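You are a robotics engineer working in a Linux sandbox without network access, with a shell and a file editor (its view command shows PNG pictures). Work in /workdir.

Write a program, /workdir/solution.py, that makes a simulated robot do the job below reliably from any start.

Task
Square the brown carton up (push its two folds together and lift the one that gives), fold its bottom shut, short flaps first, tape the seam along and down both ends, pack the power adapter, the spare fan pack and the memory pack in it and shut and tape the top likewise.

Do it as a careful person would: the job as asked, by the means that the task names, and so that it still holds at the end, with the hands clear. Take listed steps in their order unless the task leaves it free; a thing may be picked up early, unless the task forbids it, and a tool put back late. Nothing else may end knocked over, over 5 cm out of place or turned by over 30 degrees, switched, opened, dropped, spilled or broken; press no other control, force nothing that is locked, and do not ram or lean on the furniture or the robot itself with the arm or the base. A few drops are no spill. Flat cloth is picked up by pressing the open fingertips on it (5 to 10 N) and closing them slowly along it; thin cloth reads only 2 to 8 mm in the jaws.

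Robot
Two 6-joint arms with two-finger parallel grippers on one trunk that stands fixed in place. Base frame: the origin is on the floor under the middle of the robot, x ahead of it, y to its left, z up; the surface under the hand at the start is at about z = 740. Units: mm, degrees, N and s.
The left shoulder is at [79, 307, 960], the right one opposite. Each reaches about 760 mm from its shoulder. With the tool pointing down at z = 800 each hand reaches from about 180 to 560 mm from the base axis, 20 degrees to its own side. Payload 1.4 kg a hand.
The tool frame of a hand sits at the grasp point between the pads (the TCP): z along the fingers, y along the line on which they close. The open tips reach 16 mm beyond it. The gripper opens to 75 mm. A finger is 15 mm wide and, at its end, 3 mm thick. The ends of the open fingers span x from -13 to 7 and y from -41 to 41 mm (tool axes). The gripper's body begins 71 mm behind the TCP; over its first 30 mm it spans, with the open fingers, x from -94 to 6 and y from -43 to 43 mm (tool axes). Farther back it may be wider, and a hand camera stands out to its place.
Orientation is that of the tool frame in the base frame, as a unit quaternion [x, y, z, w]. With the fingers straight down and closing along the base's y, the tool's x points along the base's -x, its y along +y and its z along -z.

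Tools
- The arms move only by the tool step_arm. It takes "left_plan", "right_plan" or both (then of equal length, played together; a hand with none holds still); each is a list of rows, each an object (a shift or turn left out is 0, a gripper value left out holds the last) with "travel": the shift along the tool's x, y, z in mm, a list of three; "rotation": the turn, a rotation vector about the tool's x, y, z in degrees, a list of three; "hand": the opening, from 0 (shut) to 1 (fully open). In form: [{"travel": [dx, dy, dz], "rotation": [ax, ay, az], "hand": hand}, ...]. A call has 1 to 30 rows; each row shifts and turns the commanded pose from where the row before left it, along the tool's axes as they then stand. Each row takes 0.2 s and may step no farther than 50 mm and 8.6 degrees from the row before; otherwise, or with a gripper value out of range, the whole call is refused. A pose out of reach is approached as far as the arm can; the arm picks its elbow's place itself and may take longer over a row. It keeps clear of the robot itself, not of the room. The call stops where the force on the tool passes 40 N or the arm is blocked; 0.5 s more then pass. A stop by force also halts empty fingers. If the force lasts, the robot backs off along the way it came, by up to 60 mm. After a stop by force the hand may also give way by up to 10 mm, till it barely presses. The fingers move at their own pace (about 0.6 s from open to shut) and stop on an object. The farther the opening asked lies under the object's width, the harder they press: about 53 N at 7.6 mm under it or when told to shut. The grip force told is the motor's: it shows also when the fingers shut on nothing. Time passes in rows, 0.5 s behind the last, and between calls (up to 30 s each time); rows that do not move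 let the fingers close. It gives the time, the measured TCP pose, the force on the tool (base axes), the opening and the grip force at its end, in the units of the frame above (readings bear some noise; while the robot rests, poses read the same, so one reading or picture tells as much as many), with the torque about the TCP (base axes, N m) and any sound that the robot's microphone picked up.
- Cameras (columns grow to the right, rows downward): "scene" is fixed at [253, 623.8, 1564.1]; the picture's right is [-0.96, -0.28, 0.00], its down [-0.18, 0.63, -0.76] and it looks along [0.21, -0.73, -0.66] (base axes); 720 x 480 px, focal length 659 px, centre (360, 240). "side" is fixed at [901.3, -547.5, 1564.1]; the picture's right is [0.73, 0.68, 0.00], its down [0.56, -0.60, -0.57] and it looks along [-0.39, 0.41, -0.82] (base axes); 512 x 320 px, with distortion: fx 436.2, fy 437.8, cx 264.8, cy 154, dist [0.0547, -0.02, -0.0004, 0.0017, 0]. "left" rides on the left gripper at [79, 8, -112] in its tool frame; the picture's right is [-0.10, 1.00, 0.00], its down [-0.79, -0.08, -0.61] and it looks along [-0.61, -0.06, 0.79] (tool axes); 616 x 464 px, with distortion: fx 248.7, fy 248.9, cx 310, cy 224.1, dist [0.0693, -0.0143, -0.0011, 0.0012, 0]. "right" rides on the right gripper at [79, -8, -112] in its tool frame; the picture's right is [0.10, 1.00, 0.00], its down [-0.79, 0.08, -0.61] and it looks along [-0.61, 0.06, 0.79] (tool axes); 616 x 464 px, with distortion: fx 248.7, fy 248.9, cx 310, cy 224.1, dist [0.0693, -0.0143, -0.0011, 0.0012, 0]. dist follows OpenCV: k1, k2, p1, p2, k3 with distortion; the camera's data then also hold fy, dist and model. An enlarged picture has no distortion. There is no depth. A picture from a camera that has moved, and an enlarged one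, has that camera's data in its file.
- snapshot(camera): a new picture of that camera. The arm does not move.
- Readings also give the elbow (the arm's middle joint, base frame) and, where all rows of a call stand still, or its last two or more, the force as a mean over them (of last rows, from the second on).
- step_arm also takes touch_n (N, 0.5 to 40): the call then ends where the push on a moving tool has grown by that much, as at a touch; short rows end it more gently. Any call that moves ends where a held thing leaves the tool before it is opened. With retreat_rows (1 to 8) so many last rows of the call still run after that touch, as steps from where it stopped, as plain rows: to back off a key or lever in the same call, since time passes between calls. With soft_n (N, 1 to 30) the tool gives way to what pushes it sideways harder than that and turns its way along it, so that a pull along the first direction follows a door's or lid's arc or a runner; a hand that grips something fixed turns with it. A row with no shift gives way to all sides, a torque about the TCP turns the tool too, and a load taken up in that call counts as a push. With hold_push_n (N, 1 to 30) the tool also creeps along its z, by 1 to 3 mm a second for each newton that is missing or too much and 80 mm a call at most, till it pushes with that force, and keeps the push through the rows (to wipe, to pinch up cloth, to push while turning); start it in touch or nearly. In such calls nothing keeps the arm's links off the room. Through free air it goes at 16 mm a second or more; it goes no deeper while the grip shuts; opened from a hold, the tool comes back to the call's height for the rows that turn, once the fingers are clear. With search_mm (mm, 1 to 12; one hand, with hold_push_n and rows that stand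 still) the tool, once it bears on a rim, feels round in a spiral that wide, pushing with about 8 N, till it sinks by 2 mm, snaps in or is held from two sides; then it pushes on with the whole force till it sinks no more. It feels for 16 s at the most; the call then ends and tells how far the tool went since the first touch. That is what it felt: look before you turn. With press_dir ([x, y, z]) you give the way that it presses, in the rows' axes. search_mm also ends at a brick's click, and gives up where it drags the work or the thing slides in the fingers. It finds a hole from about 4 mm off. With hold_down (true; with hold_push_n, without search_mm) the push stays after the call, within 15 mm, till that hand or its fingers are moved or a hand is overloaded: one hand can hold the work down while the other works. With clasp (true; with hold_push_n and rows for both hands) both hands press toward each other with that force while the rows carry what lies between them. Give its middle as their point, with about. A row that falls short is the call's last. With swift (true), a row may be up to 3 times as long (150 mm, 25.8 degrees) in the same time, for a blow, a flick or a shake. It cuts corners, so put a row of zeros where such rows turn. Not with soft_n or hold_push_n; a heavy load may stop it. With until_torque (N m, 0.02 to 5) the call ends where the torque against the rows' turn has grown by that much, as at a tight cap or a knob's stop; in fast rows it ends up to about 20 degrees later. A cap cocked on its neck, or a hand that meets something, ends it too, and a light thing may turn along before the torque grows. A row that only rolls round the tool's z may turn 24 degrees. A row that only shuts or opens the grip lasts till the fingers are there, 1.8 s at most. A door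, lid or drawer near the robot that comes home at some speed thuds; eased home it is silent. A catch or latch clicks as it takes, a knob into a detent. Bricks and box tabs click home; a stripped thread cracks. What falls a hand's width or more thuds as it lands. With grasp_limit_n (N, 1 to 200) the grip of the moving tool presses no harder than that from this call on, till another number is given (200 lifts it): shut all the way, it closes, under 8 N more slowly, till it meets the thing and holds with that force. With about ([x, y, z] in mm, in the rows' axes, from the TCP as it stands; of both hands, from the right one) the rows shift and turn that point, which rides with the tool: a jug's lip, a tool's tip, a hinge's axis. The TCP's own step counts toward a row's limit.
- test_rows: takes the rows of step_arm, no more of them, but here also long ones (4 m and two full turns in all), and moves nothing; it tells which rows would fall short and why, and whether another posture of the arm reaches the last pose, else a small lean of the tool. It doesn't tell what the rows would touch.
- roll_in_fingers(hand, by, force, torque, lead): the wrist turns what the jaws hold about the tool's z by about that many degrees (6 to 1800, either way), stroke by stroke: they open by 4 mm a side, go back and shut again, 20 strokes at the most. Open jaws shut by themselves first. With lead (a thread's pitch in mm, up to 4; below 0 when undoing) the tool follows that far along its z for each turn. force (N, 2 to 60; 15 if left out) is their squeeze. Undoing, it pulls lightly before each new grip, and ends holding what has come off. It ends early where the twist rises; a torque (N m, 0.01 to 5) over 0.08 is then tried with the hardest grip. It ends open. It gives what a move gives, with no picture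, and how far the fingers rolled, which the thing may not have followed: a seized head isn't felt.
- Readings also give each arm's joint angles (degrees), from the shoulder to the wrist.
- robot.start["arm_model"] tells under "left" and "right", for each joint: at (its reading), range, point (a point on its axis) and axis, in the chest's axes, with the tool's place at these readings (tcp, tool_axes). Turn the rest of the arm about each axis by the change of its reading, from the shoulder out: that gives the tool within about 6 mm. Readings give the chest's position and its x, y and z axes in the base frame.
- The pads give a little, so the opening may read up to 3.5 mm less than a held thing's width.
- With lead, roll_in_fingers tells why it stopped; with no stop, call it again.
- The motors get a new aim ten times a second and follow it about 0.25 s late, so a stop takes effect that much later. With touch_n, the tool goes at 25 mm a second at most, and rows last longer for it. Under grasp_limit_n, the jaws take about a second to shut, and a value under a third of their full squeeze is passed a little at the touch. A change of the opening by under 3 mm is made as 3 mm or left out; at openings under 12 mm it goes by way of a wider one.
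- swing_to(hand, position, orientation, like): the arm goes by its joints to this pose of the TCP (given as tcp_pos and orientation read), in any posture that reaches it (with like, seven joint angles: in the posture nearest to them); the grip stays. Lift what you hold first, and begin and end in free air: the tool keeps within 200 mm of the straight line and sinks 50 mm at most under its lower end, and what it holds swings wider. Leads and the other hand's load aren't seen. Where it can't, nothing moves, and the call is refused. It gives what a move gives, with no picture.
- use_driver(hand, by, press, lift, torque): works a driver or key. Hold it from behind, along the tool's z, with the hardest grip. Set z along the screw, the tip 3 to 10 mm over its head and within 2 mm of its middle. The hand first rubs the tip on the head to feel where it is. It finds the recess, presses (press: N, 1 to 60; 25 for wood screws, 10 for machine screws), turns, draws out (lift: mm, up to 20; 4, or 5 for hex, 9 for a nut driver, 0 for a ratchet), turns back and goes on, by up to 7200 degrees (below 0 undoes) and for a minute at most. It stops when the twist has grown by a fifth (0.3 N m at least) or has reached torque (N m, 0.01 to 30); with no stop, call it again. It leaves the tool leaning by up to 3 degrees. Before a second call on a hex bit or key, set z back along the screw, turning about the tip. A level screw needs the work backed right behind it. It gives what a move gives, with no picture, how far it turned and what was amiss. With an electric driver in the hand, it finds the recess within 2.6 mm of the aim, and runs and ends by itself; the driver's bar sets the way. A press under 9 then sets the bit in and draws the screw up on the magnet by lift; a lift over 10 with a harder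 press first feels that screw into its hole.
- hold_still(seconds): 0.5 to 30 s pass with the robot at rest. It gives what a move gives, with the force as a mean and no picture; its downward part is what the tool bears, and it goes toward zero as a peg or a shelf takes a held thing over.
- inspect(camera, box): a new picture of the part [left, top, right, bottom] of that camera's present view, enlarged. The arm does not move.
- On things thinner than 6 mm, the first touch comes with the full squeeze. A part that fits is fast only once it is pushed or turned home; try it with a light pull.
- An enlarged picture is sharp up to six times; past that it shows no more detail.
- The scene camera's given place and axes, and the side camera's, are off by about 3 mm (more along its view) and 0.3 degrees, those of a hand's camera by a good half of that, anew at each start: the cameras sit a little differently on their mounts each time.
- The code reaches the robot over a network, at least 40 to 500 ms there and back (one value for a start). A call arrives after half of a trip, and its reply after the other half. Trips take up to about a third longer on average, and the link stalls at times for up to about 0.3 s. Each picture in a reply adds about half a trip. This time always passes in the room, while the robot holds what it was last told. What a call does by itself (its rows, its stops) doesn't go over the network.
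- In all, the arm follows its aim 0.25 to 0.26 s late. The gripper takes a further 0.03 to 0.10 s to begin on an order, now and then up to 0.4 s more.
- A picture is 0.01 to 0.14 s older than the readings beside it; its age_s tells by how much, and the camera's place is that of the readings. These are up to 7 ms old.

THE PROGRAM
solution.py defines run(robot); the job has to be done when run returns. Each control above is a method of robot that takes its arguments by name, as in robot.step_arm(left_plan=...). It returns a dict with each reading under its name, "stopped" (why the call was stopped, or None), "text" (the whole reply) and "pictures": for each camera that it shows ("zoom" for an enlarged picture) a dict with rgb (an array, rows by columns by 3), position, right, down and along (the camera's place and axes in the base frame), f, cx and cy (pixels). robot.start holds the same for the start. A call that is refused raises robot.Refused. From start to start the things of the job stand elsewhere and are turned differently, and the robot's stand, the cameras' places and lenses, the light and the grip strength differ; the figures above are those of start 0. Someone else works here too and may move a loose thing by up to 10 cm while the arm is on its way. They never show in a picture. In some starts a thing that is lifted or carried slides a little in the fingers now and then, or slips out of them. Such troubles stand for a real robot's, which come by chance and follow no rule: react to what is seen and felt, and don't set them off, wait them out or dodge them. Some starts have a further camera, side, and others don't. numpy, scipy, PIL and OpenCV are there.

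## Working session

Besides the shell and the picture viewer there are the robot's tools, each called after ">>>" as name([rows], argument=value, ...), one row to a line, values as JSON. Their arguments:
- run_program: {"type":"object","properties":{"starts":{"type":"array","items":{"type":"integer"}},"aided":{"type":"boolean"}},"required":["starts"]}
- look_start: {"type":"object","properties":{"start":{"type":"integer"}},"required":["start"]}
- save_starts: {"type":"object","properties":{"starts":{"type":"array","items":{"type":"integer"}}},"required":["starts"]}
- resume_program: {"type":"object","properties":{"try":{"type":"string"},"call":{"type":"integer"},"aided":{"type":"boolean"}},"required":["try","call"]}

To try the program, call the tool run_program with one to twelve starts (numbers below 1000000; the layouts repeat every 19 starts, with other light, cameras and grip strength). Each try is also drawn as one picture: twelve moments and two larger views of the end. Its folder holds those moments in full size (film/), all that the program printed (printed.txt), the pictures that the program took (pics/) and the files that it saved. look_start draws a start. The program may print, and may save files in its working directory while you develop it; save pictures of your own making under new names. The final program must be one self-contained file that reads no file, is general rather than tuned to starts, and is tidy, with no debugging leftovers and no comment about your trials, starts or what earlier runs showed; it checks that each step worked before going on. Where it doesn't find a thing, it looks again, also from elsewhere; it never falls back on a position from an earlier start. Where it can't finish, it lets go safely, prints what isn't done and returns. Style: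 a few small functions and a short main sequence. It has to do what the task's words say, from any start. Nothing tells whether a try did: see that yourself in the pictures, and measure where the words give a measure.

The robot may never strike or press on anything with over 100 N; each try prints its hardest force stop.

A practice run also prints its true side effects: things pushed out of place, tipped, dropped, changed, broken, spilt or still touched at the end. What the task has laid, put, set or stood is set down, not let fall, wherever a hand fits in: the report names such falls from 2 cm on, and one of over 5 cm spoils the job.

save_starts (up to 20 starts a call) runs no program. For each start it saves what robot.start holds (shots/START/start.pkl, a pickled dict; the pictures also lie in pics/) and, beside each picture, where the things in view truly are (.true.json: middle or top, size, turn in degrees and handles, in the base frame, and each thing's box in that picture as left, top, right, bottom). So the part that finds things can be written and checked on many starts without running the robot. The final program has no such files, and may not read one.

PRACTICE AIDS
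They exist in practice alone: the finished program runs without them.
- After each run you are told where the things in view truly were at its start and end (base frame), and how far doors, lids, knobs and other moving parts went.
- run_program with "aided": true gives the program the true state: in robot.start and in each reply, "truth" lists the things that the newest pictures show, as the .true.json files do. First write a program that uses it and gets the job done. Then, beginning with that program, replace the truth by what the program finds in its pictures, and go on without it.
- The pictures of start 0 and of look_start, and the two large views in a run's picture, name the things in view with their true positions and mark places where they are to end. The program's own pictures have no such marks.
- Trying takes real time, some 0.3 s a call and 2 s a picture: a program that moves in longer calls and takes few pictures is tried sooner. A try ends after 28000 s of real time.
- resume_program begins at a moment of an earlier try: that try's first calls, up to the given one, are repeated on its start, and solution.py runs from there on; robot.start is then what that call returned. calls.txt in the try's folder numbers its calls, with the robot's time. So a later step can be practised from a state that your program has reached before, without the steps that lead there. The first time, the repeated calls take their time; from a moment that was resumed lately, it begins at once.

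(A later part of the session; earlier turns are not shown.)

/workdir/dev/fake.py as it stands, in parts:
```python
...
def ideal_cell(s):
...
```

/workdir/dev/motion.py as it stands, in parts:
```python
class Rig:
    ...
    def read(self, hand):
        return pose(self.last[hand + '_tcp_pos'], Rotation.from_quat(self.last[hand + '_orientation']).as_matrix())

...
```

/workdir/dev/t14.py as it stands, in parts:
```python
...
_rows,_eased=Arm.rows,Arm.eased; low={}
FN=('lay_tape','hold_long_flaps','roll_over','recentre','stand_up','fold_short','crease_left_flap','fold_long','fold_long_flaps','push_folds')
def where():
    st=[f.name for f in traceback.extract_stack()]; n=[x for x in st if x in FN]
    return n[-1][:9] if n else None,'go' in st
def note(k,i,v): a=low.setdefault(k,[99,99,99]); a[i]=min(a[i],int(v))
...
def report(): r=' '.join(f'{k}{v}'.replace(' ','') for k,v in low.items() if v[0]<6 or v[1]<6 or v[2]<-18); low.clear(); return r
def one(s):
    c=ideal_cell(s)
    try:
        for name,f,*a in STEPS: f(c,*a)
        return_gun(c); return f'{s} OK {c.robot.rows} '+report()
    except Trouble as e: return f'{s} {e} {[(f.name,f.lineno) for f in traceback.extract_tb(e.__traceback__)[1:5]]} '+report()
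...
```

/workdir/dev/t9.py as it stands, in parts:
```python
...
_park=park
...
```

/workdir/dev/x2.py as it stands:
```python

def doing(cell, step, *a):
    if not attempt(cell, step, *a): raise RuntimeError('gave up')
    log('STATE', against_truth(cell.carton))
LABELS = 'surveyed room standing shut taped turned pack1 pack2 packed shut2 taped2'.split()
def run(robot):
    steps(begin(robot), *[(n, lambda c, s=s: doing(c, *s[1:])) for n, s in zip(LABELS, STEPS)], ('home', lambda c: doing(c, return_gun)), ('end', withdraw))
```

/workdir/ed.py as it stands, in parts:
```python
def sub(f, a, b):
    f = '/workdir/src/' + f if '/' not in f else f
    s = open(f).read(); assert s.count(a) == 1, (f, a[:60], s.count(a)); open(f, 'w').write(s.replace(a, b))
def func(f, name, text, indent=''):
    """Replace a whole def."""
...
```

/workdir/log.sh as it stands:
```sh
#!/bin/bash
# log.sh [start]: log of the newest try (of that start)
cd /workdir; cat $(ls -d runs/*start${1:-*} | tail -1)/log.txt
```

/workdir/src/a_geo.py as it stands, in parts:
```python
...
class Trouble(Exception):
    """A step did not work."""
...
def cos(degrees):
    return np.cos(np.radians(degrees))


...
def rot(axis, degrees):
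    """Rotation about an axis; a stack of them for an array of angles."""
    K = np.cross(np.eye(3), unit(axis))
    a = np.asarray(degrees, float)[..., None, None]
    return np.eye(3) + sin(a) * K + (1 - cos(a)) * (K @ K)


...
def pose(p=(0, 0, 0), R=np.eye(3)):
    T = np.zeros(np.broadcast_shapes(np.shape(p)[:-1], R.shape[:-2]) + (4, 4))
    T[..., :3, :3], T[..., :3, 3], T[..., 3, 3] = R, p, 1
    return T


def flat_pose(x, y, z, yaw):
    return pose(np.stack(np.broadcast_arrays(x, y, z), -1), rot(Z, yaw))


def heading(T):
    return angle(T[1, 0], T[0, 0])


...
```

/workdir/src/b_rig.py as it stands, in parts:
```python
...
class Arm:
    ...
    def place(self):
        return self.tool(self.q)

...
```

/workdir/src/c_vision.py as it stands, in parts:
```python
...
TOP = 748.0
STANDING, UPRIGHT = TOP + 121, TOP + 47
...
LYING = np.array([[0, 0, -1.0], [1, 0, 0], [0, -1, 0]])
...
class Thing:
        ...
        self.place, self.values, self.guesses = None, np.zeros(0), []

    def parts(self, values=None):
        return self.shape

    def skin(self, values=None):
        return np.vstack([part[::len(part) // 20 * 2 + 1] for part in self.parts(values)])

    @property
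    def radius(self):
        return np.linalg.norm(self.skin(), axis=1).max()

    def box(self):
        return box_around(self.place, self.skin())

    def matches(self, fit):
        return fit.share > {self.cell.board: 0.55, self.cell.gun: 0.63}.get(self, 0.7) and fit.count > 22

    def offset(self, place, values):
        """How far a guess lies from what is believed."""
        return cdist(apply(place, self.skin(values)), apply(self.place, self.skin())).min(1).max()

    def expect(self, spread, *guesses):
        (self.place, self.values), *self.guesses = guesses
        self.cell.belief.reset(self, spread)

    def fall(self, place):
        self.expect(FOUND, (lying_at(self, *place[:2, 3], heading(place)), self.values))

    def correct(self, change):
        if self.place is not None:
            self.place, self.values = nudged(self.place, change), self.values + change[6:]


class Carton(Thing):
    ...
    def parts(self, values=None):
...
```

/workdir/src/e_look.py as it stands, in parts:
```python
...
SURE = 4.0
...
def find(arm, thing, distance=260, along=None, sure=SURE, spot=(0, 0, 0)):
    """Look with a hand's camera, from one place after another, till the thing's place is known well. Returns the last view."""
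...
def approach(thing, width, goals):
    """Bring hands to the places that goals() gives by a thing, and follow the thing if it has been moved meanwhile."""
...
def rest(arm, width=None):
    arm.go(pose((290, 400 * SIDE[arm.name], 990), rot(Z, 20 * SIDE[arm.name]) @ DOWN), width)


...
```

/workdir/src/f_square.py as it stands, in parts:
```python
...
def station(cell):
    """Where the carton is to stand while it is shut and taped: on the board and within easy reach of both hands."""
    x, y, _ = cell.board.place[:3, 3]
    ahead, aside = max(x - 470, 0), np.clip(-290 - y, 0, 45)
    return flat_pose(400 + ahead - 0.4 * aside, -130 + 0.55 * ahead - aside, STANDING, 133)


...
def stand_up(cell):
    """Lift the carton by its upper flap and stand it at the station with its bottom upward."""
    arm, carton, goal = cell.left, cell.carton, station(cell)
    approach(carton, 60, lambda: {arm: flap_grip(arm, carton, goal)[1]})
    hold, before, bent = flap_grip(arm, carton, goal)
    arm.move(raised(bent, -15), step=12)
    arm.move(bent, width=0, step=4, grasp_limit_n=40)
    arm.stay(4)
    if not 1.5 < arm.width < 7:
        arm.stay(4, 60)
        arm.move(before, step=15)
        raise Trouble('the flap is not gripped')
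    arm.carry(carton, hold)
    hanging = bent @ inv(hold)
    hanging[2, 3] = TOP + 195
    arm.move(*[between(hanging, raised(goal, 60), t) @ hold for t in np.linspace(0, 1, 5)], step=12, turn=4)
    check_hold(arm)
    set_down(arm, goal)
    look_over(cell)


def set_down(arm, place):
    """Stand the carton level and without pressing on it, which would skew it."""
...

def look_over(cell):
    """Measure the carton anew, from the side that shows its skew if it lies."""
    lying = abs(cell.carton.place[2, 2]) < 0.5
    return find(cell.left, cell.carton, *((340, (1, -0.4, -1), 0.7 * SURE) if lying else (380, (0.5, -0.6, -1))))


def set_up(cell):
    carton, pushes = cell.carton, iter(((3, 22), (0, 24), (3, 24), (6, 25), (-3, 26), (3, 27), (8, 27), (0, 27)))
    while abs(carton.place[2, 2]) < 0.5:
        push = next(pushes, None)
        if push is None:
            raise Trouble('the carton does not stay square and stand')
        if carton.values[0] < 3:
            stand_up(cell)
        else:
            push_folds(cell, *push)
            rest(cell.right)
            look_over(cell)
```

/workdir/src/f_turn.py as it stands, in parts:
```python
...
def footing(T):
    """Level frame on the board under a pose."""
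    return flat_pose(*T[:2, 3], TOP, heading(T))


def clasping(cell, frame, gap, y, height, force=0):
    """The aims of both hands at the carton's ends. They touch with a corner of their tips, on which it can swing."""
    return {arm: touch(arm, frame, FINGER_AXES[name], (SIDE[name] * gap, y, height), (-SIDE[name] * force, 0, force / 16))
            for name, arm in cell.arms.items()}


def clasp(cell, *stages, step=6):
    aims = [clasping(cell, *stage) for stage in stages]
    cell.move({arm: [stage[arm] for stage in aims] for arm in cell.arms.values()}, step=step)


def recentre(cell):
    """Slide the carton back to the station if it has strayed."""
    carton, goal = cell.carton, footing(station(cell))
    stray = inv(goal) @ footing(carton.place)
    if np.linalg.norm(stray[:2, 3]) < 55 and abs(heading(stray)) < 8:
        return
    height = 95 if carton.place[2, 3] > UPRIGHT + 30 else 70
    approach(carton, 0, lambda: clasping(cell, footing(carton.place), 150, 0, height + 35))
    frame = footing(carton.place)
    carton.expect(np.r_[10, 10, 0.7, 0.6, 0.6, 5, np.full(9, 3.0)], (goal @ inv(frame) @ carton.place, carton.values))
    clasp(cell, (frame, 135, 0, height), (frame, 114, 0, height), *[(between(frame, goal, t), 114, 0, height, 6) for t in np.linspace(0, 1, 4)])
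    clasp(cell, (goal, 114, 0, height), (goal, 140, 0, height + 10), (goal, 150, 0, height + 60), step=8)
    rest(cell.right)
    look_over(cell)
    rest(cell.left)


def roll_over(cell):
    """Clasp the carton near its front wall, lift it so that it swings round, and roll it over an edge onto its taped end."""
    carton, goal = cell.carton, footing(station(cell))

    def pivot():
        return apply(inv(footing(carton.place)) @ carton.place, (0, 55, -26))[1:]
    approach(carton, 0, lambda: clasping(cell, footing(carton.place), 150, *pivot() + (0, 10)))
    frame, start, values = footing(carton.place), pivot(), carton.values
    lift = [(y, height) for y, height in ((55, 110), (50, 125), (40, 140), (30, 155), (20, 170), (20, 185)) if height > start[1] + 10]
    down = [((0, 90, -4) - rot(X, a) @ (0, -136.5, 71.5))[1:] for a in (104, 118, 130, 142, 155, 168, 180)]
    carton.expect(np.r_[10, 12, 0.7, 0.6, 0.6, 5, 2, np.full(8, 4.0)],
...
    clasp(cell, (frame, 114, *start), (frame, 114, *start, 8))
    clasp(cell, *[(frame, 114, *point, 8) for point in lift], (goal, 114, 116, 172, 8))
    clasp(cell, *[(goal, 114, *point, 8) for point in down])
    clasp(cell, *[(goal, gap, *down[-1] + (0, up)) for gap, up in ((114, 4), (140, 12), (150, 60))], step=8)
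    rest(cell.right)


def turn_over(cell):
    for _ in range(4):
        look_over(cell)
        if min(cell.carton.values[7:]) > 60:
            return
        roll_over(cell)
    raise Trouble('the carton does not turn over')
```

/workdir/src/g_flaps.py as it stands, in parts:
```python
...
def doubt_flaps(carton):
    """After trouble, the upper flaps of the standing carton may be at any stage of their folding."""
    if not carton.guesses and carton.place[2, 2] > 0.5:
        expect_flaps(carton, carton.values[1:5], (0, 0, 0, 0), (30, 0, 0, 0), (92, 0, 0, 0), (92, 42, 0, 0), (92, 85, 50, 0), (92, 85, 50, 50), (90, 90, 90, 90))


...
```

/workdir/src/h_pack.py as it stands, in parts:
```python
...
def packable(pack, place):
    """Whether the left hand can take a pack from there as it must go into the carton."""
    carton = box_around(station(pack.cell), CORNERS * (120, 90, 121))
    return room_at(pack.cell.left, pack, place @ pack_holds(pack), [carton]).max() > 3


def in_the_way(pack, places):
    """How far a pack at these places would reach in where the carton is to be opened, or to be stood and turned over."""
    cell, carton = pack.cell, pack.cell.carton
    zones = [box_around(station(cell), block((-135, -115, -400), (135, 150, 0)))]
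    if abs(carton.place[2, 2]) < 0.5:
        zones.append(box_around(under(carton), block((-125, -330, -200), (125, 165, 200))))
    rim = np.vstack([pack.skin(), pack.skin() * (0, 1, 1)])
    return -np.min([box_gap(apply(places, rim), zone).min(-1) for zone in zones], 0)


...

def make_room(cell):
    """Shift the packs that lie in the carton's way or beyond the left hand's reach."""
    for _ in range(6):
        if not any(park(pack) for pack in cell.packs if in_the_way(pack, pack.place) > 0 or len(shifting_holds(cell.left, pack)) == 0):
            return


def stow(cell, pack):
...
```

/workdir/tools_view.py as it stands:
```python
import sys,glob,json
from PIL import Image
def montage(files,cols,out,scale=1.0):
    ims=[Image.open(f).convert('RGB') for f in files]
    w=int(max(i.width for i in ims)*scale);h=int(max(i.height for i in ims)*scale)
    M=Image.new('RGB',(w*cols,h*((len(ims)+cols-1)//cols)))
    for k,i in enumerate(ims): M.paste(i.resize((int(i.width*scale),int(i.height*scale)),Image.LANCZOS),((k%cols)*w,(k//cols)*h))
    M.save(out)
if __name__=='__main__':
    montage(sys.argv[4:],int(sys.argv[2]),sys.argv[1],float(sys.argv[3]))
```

View /workdir/runs/074_start8/film.png

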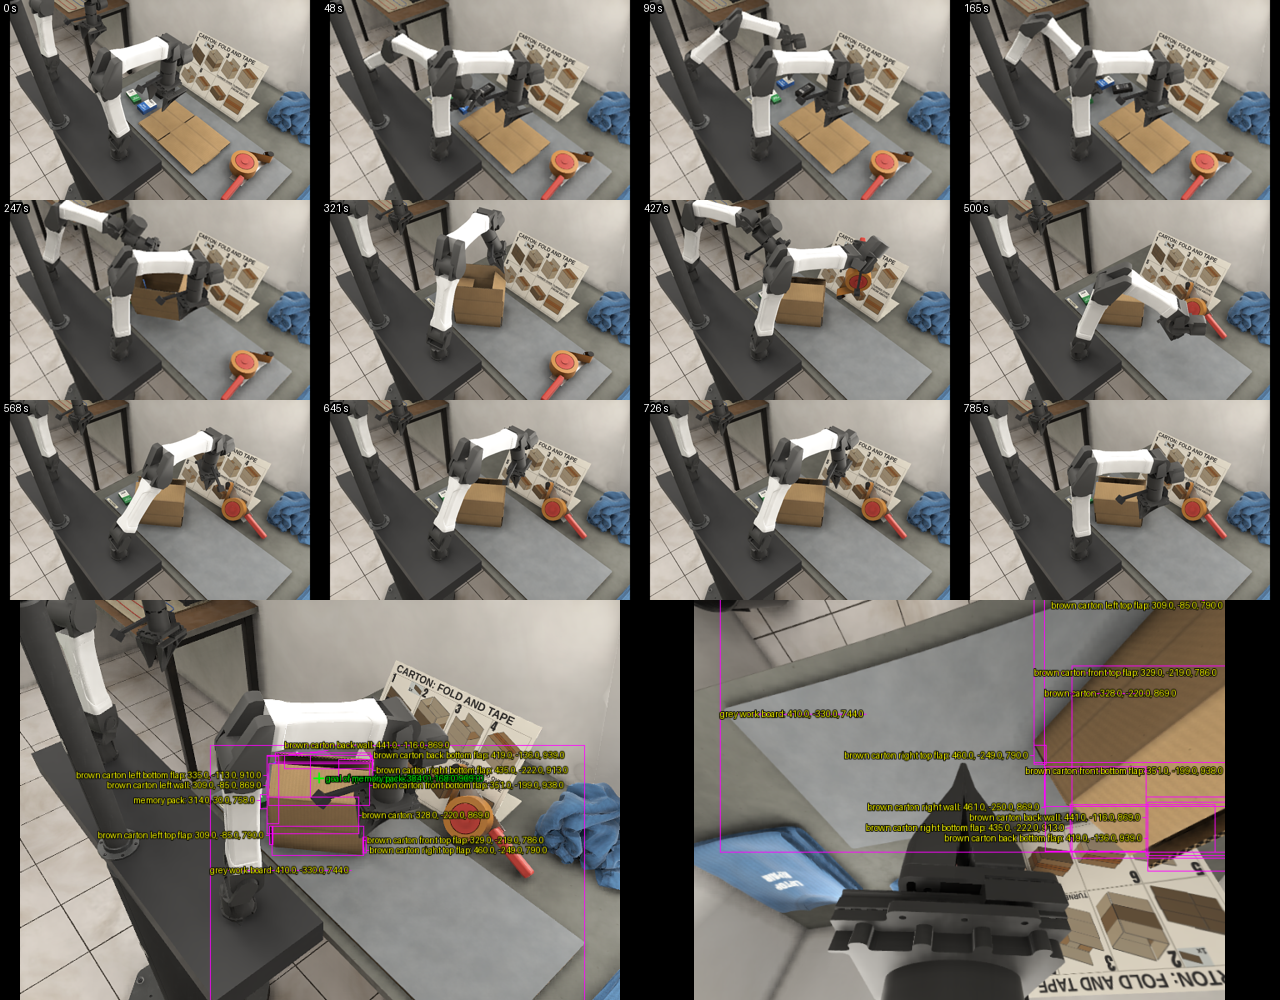

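```bash
cd /workdir && cat pics.sh; ./pics.sh 8 3 0.7 71 75 77 78 80 81; ls runs/074_start8/film | head -20
```

```text
#!/bin/bash
# pics.sh start cols scale n1 n2 ...: montage of pictures of the newest try of that start
cd /workdir; d=$(ls -d runs/*start$1 | tail -1); c=$2; s=$3; shift 3; f=""
for n in "$@"; do f="$f $d/s$(printf %03d $n).jpg"; done
python3 tools_view.py v/a.png $c $s $f
00_0s.png
01_48s.png
02_99s.png
03_165s.png
04_247s.png
05_321s.png
06_427s.png
07_500s.png
08_568s.png
09_645s.png
10_726s.png
11_785s.png
```

View /workdir/v/a.png

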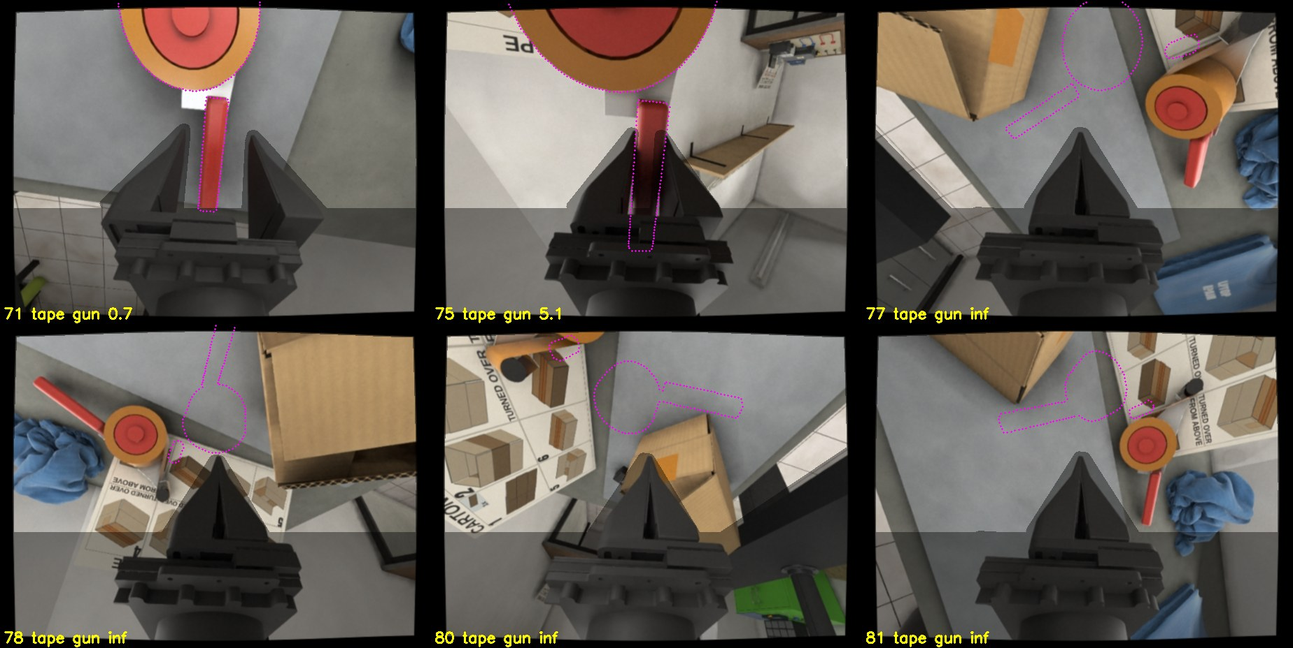

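```bash
cd /workdir && ./log.sh 2 | sed -n '/CHECKPOINT room/,/CHECKPOINT standing/p' | cut -c1-130 | tail -16;  ./log.sh 9 | sed -n '/CHECKPOINT room/,/CHECKPOINT standing/p' | cut -c1-130 | tail -9; cat dev/t9.py | head -30; cat dev/lib.py
```

```text
see40 scene carton NO
see41 left carton NO
see42 left carton 0.74/104 d2.6 at [332.  -39.2 828. ] [ 2.  0.  1. -0.  0.  1.  0.  0. -0.]
[90] l 2,-74,87 F2,-2,2 w60 | 
[91] l 3,-87,87 F-2,1,1 w19 | 
[92] l 0,-97,85 F0,0,-1 w3 | 
[94] l -33,-185,-125 F1,2,2 w3 | 
see43 left carton 0.99/273 d4.2 err 2,2,4,-1 T 12,0,0,1,-2 E 4,1,1,1,-2
HOLD carton -2,-2,-11 -2,-1,-1
[96] l 7,-81,100 F-5,0,1 w3 | 398,-127,883 y134 t2 12,0,0,1,-2
[97] l 8,-81,99 F-2,0,3 w3 | 398,-127,871 y134 t1 12,0,0,1,-2
[98] l 3,-81,102 F-1,0,1 w40 | 396,-126,869 y134 t0 12,0,0,1,-2
[99] l 42,-79,161 F-3,-1,1 w40 | 396,-126,869 y134 t0 12,0,0,1,-2
see44 left carton 0.97/139 d2.8 err 3,-1,0,0 T 12,0,0,1,-2 E 12,-1,0,1,-1
STATE err 3,-1,0,0 T 12,0,0,1,-2 E 12,-1,0,1,-1
CHECKPOINT standing 101 t 220.1
HOLD carton -1,-1,-1 -2,-1,0
[79] l -4,-80,92 F-2,0,-1 w3 | 481,-75,887 y133 t2 4,0,0,0,-2
[80] l -7,-81,91 F-1,-1,2 w3 | 483,-76,869 y133 t0 6,0,0,0,-2
[81] l -6,-80,90 F-1,0,1 w40 | 483,-76,869 y133 t0 6,0,0,0,-2
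[82] l 38,-79,155 F0,0,-3 w40 | 483,-76,869 y133 t0 6,0,0,0,-2
see42 left carton 0.97/113 d5.8 err 5,-2,0,0 T 6,0,0,0,-2 E 6,0,0,0,-2
see43 left carton 0.91/105 d2.5 err 5,-3,-1,0 T 6,0,0,0,-2 E 6,0,1,0,-1
STATE err 5,-3,-1,0 T 6,0,0,0,-2 E 6,0,1,0,-1
CHECKPOINT standing 86 t 172.9
exec(open('/workdir/dev/fake.py').read())
log=lambda *a:0; ints=lambda v:''; tape_shows=lambda a:0; lies_inside=lambda p:True
import traceback,sys
Arm.pushing=lambda s,T,f,p=None:T
_take=take
def take(arm,thing,ch,width,thickness,force):
    arm.cell.robot.thick=thickness
    try: _take(arm,thing,ch,width,thickness,force)
    finally: pass
_sa=Ideal.step_arm
def sa(s,**k):
    r=_sa(s,**k)
    for h in SIDE:
        if 'grasp_limit_n' in k and k.get(h+'_plan') and s.w[h]==0: s.w[h]=getattr(s,'thick',3); s.thick=3
    return s.reply()
Ideal.step_arm=sa
_parking=parking
_park=park
def park(p):
    T=_parking(p.cell.left,p); a='L'
    if T is None: T=_parking(p.cell.right,p); a='R'
    print(a,' ',p.name[:3],'way' if in_the_way(p,p.place)>0 else 'reach',*p.place[:2,3].round().astype(int),round(heading(p.place)),'->',*(['NONE'] if T is None else [*T[:2,3].round().astype(int),round(heading(T))]),end=';'); return _park(p)
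for s in (map(int,sys.argv[1:]) if sys.argv[1:] else range(19)):
    c=ideal_cell(s); t0=time.time()
    try:
        survey(c); make_room(c); rest(c.left)
        print(' |',end='')
        c.carton.place=station(c); c.carton.place[2,3]=UPRIGHT; c.carton.values=np.r_[0,np.zeros(4),np.full(4,90.)]
        pack_all(c); print(' OK',s)
    except Trouble as e: print(s,e,[(f.name,f.lineno) for f in traceback.extract_tb(e.__traceback__)[1:5]])
import glob
for _f in sorted(glob.glob('/workdir/src/[a-x]_*.py')): exec(compile(open(_f).read(),_f,'exec'))
import pickle,json,time
from PIL import Image
np.set_printoptions(precision=1, suppress=True, linewidth=220)
def load(f):
    f=glob.glob(f)[0] if '*' in f else f
    return pickle.load(open(f,'rb'))
def save(im,f='/workdir/v/a.png'): Image.fromarray(np.asarray(im).astype(np.uint8)).save(f)
def sheet(ims,cols=3,scale=1,f='/workdir/v/a.png'):
    ims=[cv2.resize(i,(int(616*scale),int(464*scale)),interpolation=cv2.INTER_AREA) for i in ims]
    ims+=[0*ims[0]]*(-len(ims)%cols); save(np.vstack([np.hstack(ims[k:k+cols]) for k in range(0,len(ims),cols)]),f)
def things(s):
    d={}
    for k in (s%19,s%19+19):
        for f in glob.glob(f'/workdir/shots/{k}/pics/*.true.json'):
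            for t in json.load(open(f))['things']: d.setdefault(t['name'],t)
    return d
class Fake:
    def __init__(s,start): s.start=start
def overlay(v,things,text=''):
    im=(v.rgb*(0.55+0.45*v.inside[...,None])).astype(np.uint8).copy()
    for t in things:
        if t.place is None: continue
        parts=[apply(inv(v.place)@t.place,p) for p in t.parts()]
        e,s,n=outline(v,parts,3)
        for p in outline_pixels(v,parts,e,s): im[int(round(p[1])),int(round(p[0]))]=(255,0,255)
    cv2.putText(im,text,(5,im.shape[0]-8),0,0.7,(255,255,0),2)
    return im
FLAT_R=np.array([[0,0,-1.],[1,0,0],[0,-1,0]])
```

```bash
cd /workdir && grep -n "station(\|STANDING\|UPRIGHT" src/*.py dev/fake.py dev/t14.py | cut -c1-170
```

```text
src/c_vision.py:229:STANDING, UPRIGHT = TOP + 121, TOP + 47
src/c_vision.py:290:        guesses = [(flat_pose(x, y, STANDING, yaw), skew) for skew in (3, 20)]
src/f_square.py:68:def station(cell):
src/f_square.py:72:    return flat_pose(400 + ahead - 0.4 * aside, -130 + 0.55 * ahead - aside, STANDING, 133)
src/f_square.py:91:    arm, carton, goal = cell.left, cell.carton, station(cell)
src/f_turn.py:26:    carton, goal = cell.carton, footing(station(cell))
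src/f_turn.py:30:    height = 95 if carton.place[2, 3] > UPRIGHT + 30 else 70
src/f_turn.py:43:    carton, goal = cell.carton, footing(station(cell))
src/f_turn.py:52:                  (goal @ pose((0, 10, UPRIGHT - TOP)), np.r_[-values[0], values[[5, 6, 8, 7, 1, 2, 4, 3]]]),
src/f_turn.py:53:                  (goal @ pose((0, 10, 78.5), rot(X, 90)), values), (goal @ pose((0, 0, STANDING - TOP)), values))
src/h_pack.py:84:    carton = box_around(station(pack.cell), CORNERS * (120, 90, 121))
src/h_pack.py:91:    zones = [box_around(station(cell), block((-135, -115, -400), (135, 150, 0)))]
src/i_tape.py:66:    low = -18 if cell.carton.place[2, 3] > UPRIGHT + 30 else -3
src/j_main.py:11:        set_down(arm, station(arm.cell))
```

```bash
cd /workdir && python3 - <<'E'
exec(open('ed.py').read())
sub('c_vision.py', "STANDING, UPRIGHT = TOP + 121, TOP + 47\n", "")
func('c_vision.py', 'fall', '', '    ') if False else None
s=open('src/c_vision.py').read()
a=s.index('    def fall(self, place):\n        """It may stand or lie now'); b=s.index('    def parts(self, values=None):\n        skew')
s=s[:a]+'''    @property
    def lies(self):
        return abs(self.place[2, 2]) < 0.5

    @property
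    def floored(self):
        """Whether the flaps at -Z are shut."""
        return min(self.values[7:]) > 60

    @property
    def depth(self):
        return 47 if self.floored else 121

    def fall(self, place):
        """It may stand or lie now, and be skewed."""
        x, y, yaw, skews = *place[:2, 3], heading(place), (0,) if self.floored else (3, 20, 45, 88)
        guesses = [(flat_pose(x, y, TOP + self.depth, yaw), skew) for skew in skews[:2]]
        guesses += [(flat_pose(x, y, TOP + 3.5 + 75 * cos(skew), yaw - 90) @ pose(R=LYING), skew) for skew in skews]
        self.expect(np.r_[20, 20, 3, 1, 1, 10, 8, np.full(8, 5.0)], *[(T, np.r_[skew, self.values[1:]]) for T, skew in guesses])

'''+s[b:]
open('src/c_vision.py','w').write(s)
sub('f_square.py', "- aside, STANDING, 133)", "- aside, TOP + cell.carton.depth, 133)")
sub('f_square.py', '''stand it at the station with its bottom upward."""''', '''stand it at the station with that flap's end upward."""''')
sub('f_square.py', "hanging[2, 3] = TOP + 195", "hanging[2, 3] = goal[2, 3] + 74")
func('f_square.py', 'look_over', '''
def look_over(cell):
    """Measure the carton anew, from the side that shows its skew if it lies."""
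    return find(cell.left, cell.carton, *((340, (1, -0.4, -1), 0.7 * SURE) if cell.carton.lies else (380, (0.5, -0.6, -1))))
''')
sub('f_square.py', "while abs(carton.place[2, 2]) < 0.5:", "while carton.lies:")
sub('f_turn.py', "height = 95 if carton.place[2, 3] > UPRIGHT + 30 else 70", "height = 70 if carton.floored else 95")
func('f_turn.py', 'roll_over', '''
def tip_over(cell):
    """Clasp the carton near its front wall, lift it so that it swings round, and lay it on its back wall."""
    carton, goal = cell.carton, footing(station(cell))
    approach(carton, 0, lambda: clasping(cell, footing(carton.place), 150, 55, 113))
    frame, values = footing(carton.place), carton.values
    turned = goal @ pose((0, -15, 78.5), rot(X, -90)), np.r_[-values[0], values[[5, 6, 8, 7, 1, 2, 4, 3]]]
    carton.expect(np.r_[10, 15, 0.7, 0.6, 0.6, 5, 2, np.full(8, 4.0)], turned, (carton.place, values))
    clasp(cell, (frame, 114, 55, 103), (frame, 114, 55, 103, 8))
    clasp(cell, *[(frame, 114, y, height, 8) for y, height in ((55, 118), (48, 135), (35, 155), (20, 180))],
          *[(goal, 114, 3, height, 8) for height in (175, 131)])
    clasp(cell, (goal, 114, 3, 133), (goal, 140, 3, 140), (goal, 150, 3, 190), step=8)
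    rest(cell.right)
''')
func('f_turn.py', 'turn_over', '''
def turn_over(cell):
    carton = cell.carton
    for _ in range(5):
        look_over(cell)
        if carton.lies:
            stand_up(cell)
        elif carton.floored:
            return
        else:
            tip_over(cell)
    raise Trouble('the carton does not turn over')
''')
sub('f_square.py', "    set_down(arm, goal)\n    look_over(cell)\n", "    set_down(arm, goal)\n")
sub('f_square.py', "            rest(cell.right)\n            look_over(cell)\n", "            rest(cell.right)\n        look_over(cell)\n")
sub('h_pack.py', "if abs(carton.place[2, 2]) < 0.5:", "if carton.lies:")
sub('i_tape.py', "low = -18 if cell.carton.place[2, 3] > UPRIGHT + 30 else -3", "low = -3 if cell.carton.floored else -18")
sub('g_flaps.py', "if not carton.guesses and carton.place[2, 2] > 0.5:", "if not (carton.guesses or carton.lies):")
func('h_pack.py', 'make_room', '''
def make_room(cell):
    """Shift the packs that lie in the carton's way, or so that they could not be packed from there."""
    for pack in cell.packs * 3:
        if in_the_way(pack, pack.place) > 0 or not packable(pack, pack.place):
            park(pack)
''')
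sub('/workdir/dev/t14.py', "'roll_over'", "'tip_over'")
sub('/workdir/dev/t14.py', "def one(s):\n    c=ideal_cell(s)\n", """_park=park
def park(p):
    r=_park(p); p.cell.parks+=p.name[0]+('' if p.cell.carton.lies else "'") if r else '-'; return r
def one(s):
    c=ideal_cell(s); c.parks=''
""")
sub('/workdir/dev/t14.py', "OK {c.robot.rows} '", "OK {c.robot.rows} {c.parks} '")
sub('/workdir/dev/t14.py', "return n[-1][:9] if n else None", "return n[-1][:9]+'2'*('stand_up' in n and 'turn_over' in st) if n else None")
E
./mk.sh x2.py; time OMP_NUM_THREADS=1 python3 dev/t14.py
```

```text
0 OK 3223 fpm stand_upL[30,-36,99] stand_up2L[20,-10,99]
1 OK 3053 p stand_upL[17,-36,99] lay_tapeR[21,0,99] stand_up2L[17,-10,99]
2 OK 3057 fp push_foldL[32,0,0] stand_upL[12,-36,99] lay_tapeR[21,0,99] stand_up2L[17,-10,99]
3 OK 3176 fpm push_foldL[45,0,0] stand_upL[15,-36,99] stand_up2L[20,-10,99]
4 OK 3129 fp push_foldL[46,0,0] stand_upL[17,-36,99] lay_tapeR[21,0,99] stand_up2L[17,-10,99]
5 OK 3153 fpm push_foldL[46,0,0] stand_upL[18,-36,99] stand_up2L[20,-10,99]
6 OK 3248 fpm stand_upL[37,-36,99] lay_tapeR[17,-16,99] stand_up2L[16,-10,99]
7 OK 3003 f stand_upL[13,-61,99] lay_tapeR[21,0,99] stand_up2L[17,-10,99]
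8 OK 3267 fpmf stand_upL[37,-36,99] lay_tapeR[17,-16,99] stand_up2L[16,-10,99]
9 OK 3227 fpm stand_upL[29,-36,99] fold_shorR[11,64,-23] crease_leR[11,49,-24] fold_longR[13,51,-19] stand_up2L[26,-10,99]
10 OK 3235 fpm stand_upL[29,-36,99] lay_tapeR[21,0,99] stand_up2L[17,-10,99]
11 OK 3132 fp stand_upL[14,-56,99] lay_tapeR[21,0,99] stand_up2L[17,-10,99]
12 OK 3068 p stand_upL[25,-36,99] lay_tapeR[21,0,99] stand_up2L[17,-10,99]
13 OK 3077 fm stand_upL[18,-36,99] stand_up2L[20,-10,99]
14 OK 3187 fpm stand_upL[24,-36,99] crease_leR[11,50,-20] stand_up2L[21,-10,99]
15 OK 3058 f push_foldL[47,0,0] stand_upL[21,-36,99] lay_tapeR[21,0,99] stand_up2L[17,-10,99]
16 OK 3267 fpmf stand_upL[22,-36,99] fold_shorR[11,65,-22] crease_leR[11,49,-22] fold_longR[12,51,-19] stand_up2L[26,-10,99]
17 OK 3055 f stand_upL[24,-36,99] lay_tapeR[21,0,99] stand_up2L[17,-10,99]
18 OK 3073 f stand_upL[17,-36,99] lay_tapeR[21,0,99] stand_up2L[17,-10,99]
real	1m50.192s
user	3m27.750s
sys	0m1.239s
```

>>> resume_program(try="074_start2", call=233, aided=true)

```text
start 2: the program ran to its end; ended at 703 s after 72 calls; force stops 0; side effects: none; picture: runs/075_start2/film.png
truly, at the start (base frame, mm): brown carton middle [330.0, -55.0, 750.0], turned -90.0 degrees; power adapter middle [452.0, 132.0, 763.0], turned -87.0 degrees; brown carton inside top [290.0, -55.0, 826.0], turned -90.0 degrees; spare fan pack middle [217.0, 118.0, 761.0], turned -120.0 degrees; memory pack middle [444.0, 279.0, 758.0], turned 72.0 degrees; brown carton back wall middle [330.0, -205.0, 759.0], turned to 178.0 degrees (shut 90.0, open 0.0); grey work board middle [360.0, -130.0, 744.0], turned -90.0 degrees; brown carton left wall middle [330.0, -20.0, 756.0], turned to 2.0 degrees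 (shut 90.0, open 0.0); brown carton front bottom flap middle [246.0, -55.0, 750.0], turned to 0.0 degrees (shut 90.0, open 0.0); brown carton back bottom flap middle [246.0, -205.0, 759.0], turned to 0.0 degrees (shut 90.0, open 0.0); brown carton left bottom flap middle [250.0, -20.0, 756.0], turned to 0.0 degrees (shut 90.0, open 0.0); brown carton front top flap middle [414.0, -55.0, 750.0], turned to 0.0 degrees (shut 90.0, open 0.0); brown carton back top flap middle [414.0, -205.0, 759.0], turned to 0.0 degrees (shut 90.0, open 0.0); brown carton right wall middle [330.0, -240.0, 752.0], turned to 2.0 degrees (shut 90.0, open 0.0); brown carton left top flap middle [410.0, -20.0, 756.0], turned to 0.0 degrees (shut 90.0, open 0.0); brown carton right bottom flap middle [250.0, -240.0, 752.0], turned to -0.0 degrees (shut 90.0, open 0.0)
truly, at the end (base frame, mm): brown carton middle [409.0, -124.0, 903.0], turned -48.0 degrees; power adapter middle [460.0, 154.0, 763.0], turned -132.0 degrees; brown carton inside top [438.0, -97.0, 827.0], turned -48.0 degrees; spare fan pack middle [313.0, 177.0, 761.0], turned -180.0 degrees; memory pack middle [444.0, 279.0, 758.0], turned 72.0 degrees; red tape gun middle [358.0, -443.0, 777.0], turned 55.0 degrees; brown carton front top flap middle [347.0, -180.0, 903.0], turned to 0.8 degrees (shut 90.0, open 0.0); brown carton right top flap middle [425.0, -261.0, 827.0], turned to -0.0 degrees (shut 90.0, open 0.0); brown carton right wall middle [484.0, -207.0, 826.0], turned to 89.6 degrees (shut 90.0, open 0.0); brown carton back top flap middle [347.0, -181.0, 750.0], turned to 1.0 degrees (shut 90.0, open 0.0); brown carton left top flap middle [275.0, -95.0, 826.0], turned to 0.0 degrees (shut 90.0, open 0.0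); brown carton right bottom flap middle [489.0, -151.0, 826.0], turned to 89.9 degrees (shut 90.0, open 0.0); brown carton front bottom flap middle [442.0, -93.0, 865.0], turned to 90.2 degrees (shut 90.0, open 0.0); grey work board middle [360.0, -130.0, 744.0], turned -90.0 degrees; brown carton back wall middle [409.0, -124.0, 750.0], turned to 90.4 degrees (shut 90.0, open 0.0); brown carton left wall middle [334.0, -41.0, 826.0], turned to 89.6 degrees (shut 90.0, open 0.0)
truly, parts that move: brown carton back wall turns from 90 (shut) to 0 (open) degrees: 178 at the start, 45 to 178 on the way, 90.4 at the end; brown carton left wall turns from 90 (shut) to 0 (open) degrees: 2 at the start, 2 to 135 on the way, 89.6 at the end; brown carton front bottom flap turns from 90 (shut) to 0 (open) degrees: 0 at the start, -2.2 to 90.7 on the way, 90.2 at the end; brown carton back bottom flap turns from 90 (shut) to 0 (open) degrees: 0 at the start, -12.5 to 90.3 on the way, 90.2 at the end; brown carton left bottom flap turns from 90 (shut) to 0 (open) degrees: 0 at the start, 0 to 172 on the way, 93 at the end; brown carton front top flap turns from 90 (shut) to 0 (open) degrees: 0 at the start, -1.3 to 1.3 on the way, 0.8 at the end; brown carton back top flap turns from 90 (shut) to 0 (open) degrees: 0 at the start, 0 to 3.3 on the way, 1 at the end; brown carton right wall turns from 90 (shut) to 0 (open) degrees: 2 at the start, 2 to 135 on the way, 89.6 at the end
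Trouble: a move was stopped: out of reach.
Trouble: a move was stopped: out of reach.
Trouble: a move was stopped: out of reach.
Trouble: a move was stopped: out of reach.
Trouble: a move was stopped: out of reach.
```

```bash
cd /workdir && ./log.sh 2 | cut -c1-150 | head -50; cat src/f_turn.py | sed -n '38,70p'
```

```text
RESUMED /workdir/runs/074_start2/cp_taped.pkl
see1 left carton 0.87/118 d2.3 err 1,-1,0,0 T 0,95,90,90,90 E 0,90,90,89,90
see2 scene carton 0.96/47 d4.2 err 1,2,0,0 T 0,95,90,90,90 E 0,90,90,89,90
see3 left carton NO
see4 right carton 0.92/147 d1.6 err 0,2,0,0 T 0,95,90,90,90 E 0,90,90,89,90
[241] l 115,51,-10 F9,-1,0 r -115,55,-21 F-8,0,1 | 416,-144,870 y135 t1 0,95,90,90,90
[243] l 115,47,-11 F8,1,0 r -115,50,-15 F-8,0,-1 | 408,-122,839 y133 t5 0,93,90,90,90
[244] l 153,116,-15 F-1,0,1 r -147,107,-13 F1,0,1 | 409,-124,826 y132 t0 0,93,90,90,90
see5 left carton 0.73/148 d3.0 err 3,2,0,0 T 0,93,90,90,90 E 0,0,0,1,1
see6 left carton 0.79/118 d2.0 err 2,0,0,0 T 0,93,?,90,90 E 0,0,0,1,1
      [250] left hand out of reach, approached as far as the arm can: row 9 (row 9: the arm would meet the other arm; short by 9.0 mm and 3.0 degrees)
TROUBLE a move was stopped: out of reach < go approach stand_up turn_over doing
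PRINT Trouble: a move was stopped: out of reach.
[251] l 64,212,-161 F1,-1,1 w60 | 409,-124,826 y132 t0 0,93,90,90,?
      [252] right hand out of reach, approached as far as the arm can: row 1 (row 1: the arm would meet the other arm; short by 3.0 mm and 1.0 degrees
TROUBLE a move was stopped: out of reach < draw_back withdraw doing
[252] r -124,154,-275 F0,-1,0 | 409,-124,826 y132 t0 0,93,90,90,?
      [253] right hand out of reach, approached as far as the arm can: row 1 (row 1: the arm would meet the other arm; short by 10.0 mm and 2.0 degree
TROUBLE a move was stopped: out of reach < draw_back withdraw doing
[253] r -124,154,-275 F0,0,0 | 409,-124,826 y132 t0 0,93,90,90,?
      [254] right hand out of reach, approached as far as the arm can: row 1 (row 1: the arm would meet the other arm; short by 10.0 mm and 2.0 degree
TROUBLE a move was stopped: out of reach < draw_back withdraw doing
[254] r -124,154,-275 F1,-1,0 | 409,-124,826 y132 t0 0,93,90,90,?
see7 left carton 0.84/132 d1.9 err 1,0,0,0 T 0,93,90,90,90 E 0,0,0,1,1
see8 left carton 0.84/132 d1.9 err 1,0,1,0 T 0,93,90,90,90 E 0,0,-1,1,1
      [261] left hand out of reach, approached as far as the arm can: row 21 (row 21: the arm would meet the other arm; short by 12.0 mm and 5.0 degre
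TROUBLE a move was stopped: out of reach < go approach stand_up turn_over doing
PRINT Trouble: a move was stopped: out of reach.
      [262] left hand out of reach, approached as far as the arm can: row 2 (row 2: the arm would meet the other arm; short by 11.0 mm and 0.0 degrees
TROUBLE a move was stopped: out of reach < draw_back withdraw doing
[262] l 21,103,-156 F-3,-1,-2 w60 | 409,-124,826 y132 t0 0,93,?,90,?
      [263] left hand out of reach, approached as far as the arm can: row 1 (row 1: the arm would meet the other arm; short by 11.0 mm and 0.0 degrees
TROUBLE a move was stopped: out of reach < draw_back withdraw doing
[263] l 21,103,-156 F-1,-1,0 w60 | 409,-124,826 y132 t0 0,93,?,90,?
      [264] left hand out of reach, approached as far as the arm can: row 1 (row 1: the arm would meet the other arm; short by 10.0 mm and 0.0 degrees
TROUBLE a move was stopped: out of reach < draw_back withdraw doing
[264] l 21,103,-156 F-1,-1,0 w60 | 409,-124,826 y132 t0 0,93,?,90,?
[265] r -125,235,-275 F0,0,0 | 409,-124,826 y132 t0 0,93,90,90,?
see9 left carton 0.84/133 d1.9 err 1,0,1,0 T 0,93,90,90,90 E 0,0,-1,1,1
see10 left carton 0.84/133 d1.9 err 1,1,1,0 T 0,93,90,90,90 E 0,0,-1,1,1
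      [273] left hand out of reach, approached as far as the arm can: row 23 (row 23: the arm would meet the other arm; short by 15.0 mm and 7.0 degre
TROUBLE a move was stopped: out of reach < go approach stand_up turn_over doing
PRINT Trouble: a move was stopped: out of reach.
[274] l 34,161,-196 F1,-1,2 w60 | 409,-124,826 y132 t0 0,93,90,90,?
      [275] right hand out of reach, approached as far as the arm can: row 6 (row 6: the arm would meet the other arm; short by 4.0 mm and 1.0 degrees
TROUBLE a move was stopped: out of reach < draw_back withdraw doing
[275] r -126,211,-274 F1,-1,0 | 409,-124,826 y132 t0 0,93,90,90,?
      [276] right hand out of reach, approached as far as the arm can: row 1 (row 1: the arm would meet the other arm; short by 12.0 mm and 3.0 degree
TROUBLE a move was stopped: out of reach < draw_back withdraw doing
[276] r -126,211,-274 F0,0,1 | 409,-124,826 y132 t0 0,93,90,90,?
    rest(cell.left)


def tip_over(cell):
    """Clasp the carton near its front wall, lift it so that it swings round, and lay it on its back wall."""
    carton, goal = cell.carton, footing(station(cell))
    approach(carton, 0, lambda: clasping(cell, footing(carton.place), 150, 55, 113))
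    frame, values = footing(carton.place), carton.values
    turned = goal @ pose((0, -15, 78.5), rot(X, -90)), np.r_[-values[0], values[[5, 6, 8, 7, 1, 2, 4, 3]]]
    carton.expect(np.r_[10, 15, 0.7, 0.6, 0.6, 5, 2, np.full(8, 4.0)], turned, (carton.place, values))
    clasp(cell, (frame, 114, 55, 103), (frame, 114, 55, 103, 8))
    clasp(cell, *[(frame, 114, y, height, 8) for y, height in ((55, 118), (48, 135), (35, 155), (20, 180))],
          *[(goal, 114, 3, height, 8) for height in (175, 131)])
    clasp(cell, (goal, 114, 3, 133), (goal, 140, 3, 140), (goal, 150, 3, 190), step=8)
    rest(cell.right)


def turn_over(cell):
    carton = cell.carton
    for _ in range(5):
        look_over(cell)
        if carton.lies:
            stand_up(cell)
        elif carton.floored:
            return
        else:
            tip_over(cell)
    raise Trouble('the carton does not turn over')
```

```bash
cd /workdir && cat dev/replay.py | head -20; ls runs/075_start2/film; python3 tools_view.py v/a.png 3 0.6 $(ls runs/075_start2/film/*.png | sed -n '5,10p'); head -c 600 runs/075_start2/calls.txt | tail -3
```

```text
"""replay.py RUN n1 n2 ...: redo logged looks offline"""
import sys,os
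exec(open('/workdir/dev/lib.py').read())
os.chdir('/tmp'); _ov=overlay
src=open('/workdir/src/z_dbg.py').read(); exec(src[:src.index('_see, _update')]); print=builtins.print
def replay(f,verbose=True):
    d=load(f); st=d['state']; c=Cell(Counted(type('R',(),dict(start=st['cell']['last'],Refused=None)))); restore(c,st)
    t={i.name:i for i in [c.board,c.carton,c.gun]+c.packs}[d['thing']]; eye=c.scene if d['eye']=='scene' else c.arms[d['eye']]
    v=c.prepared(eye,d['picture']); fits=[]; F=Belief.fit
    def fit(self,view,thing,place,values):
        r=F(self,view,thing,place,values); fits.append((r,(place,values))); return r
    Belief.fit=fit; r=c.see(v,t,*d['args'],**d['options']); Belief.fit=F
    if verbose: print(f[-8:-4],t.name,[(round(a.share,2),a.count) for a,_ in fits],round(r,1),against_truth(t))
    if r>1e9 and fits:
        a,p=max(fits,key=lambda p:p[0].share*p[0].count); t.place,t.values=p; t.correct(a.change)
    return c,v,t,r
if __name__=='__main__':
    ims=[]
    for n in sys.argv[2:]:
        c,v,t,r=replay(glob.glob(f'/workdir/runs/{sys.argv[1]}*/s{int(n):03d}.pkl')[0])
00_0s.png
01_30s.png
02_65s.png
03_88s.png
04_115s.png
05_172s.png
06_220s.png
07_310s.png
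08_387s.png
09_480s.png
10_646s.png
11_703s.png
31 64.2 s step_arm
32 64.5 s snapshot
33 65.1
```

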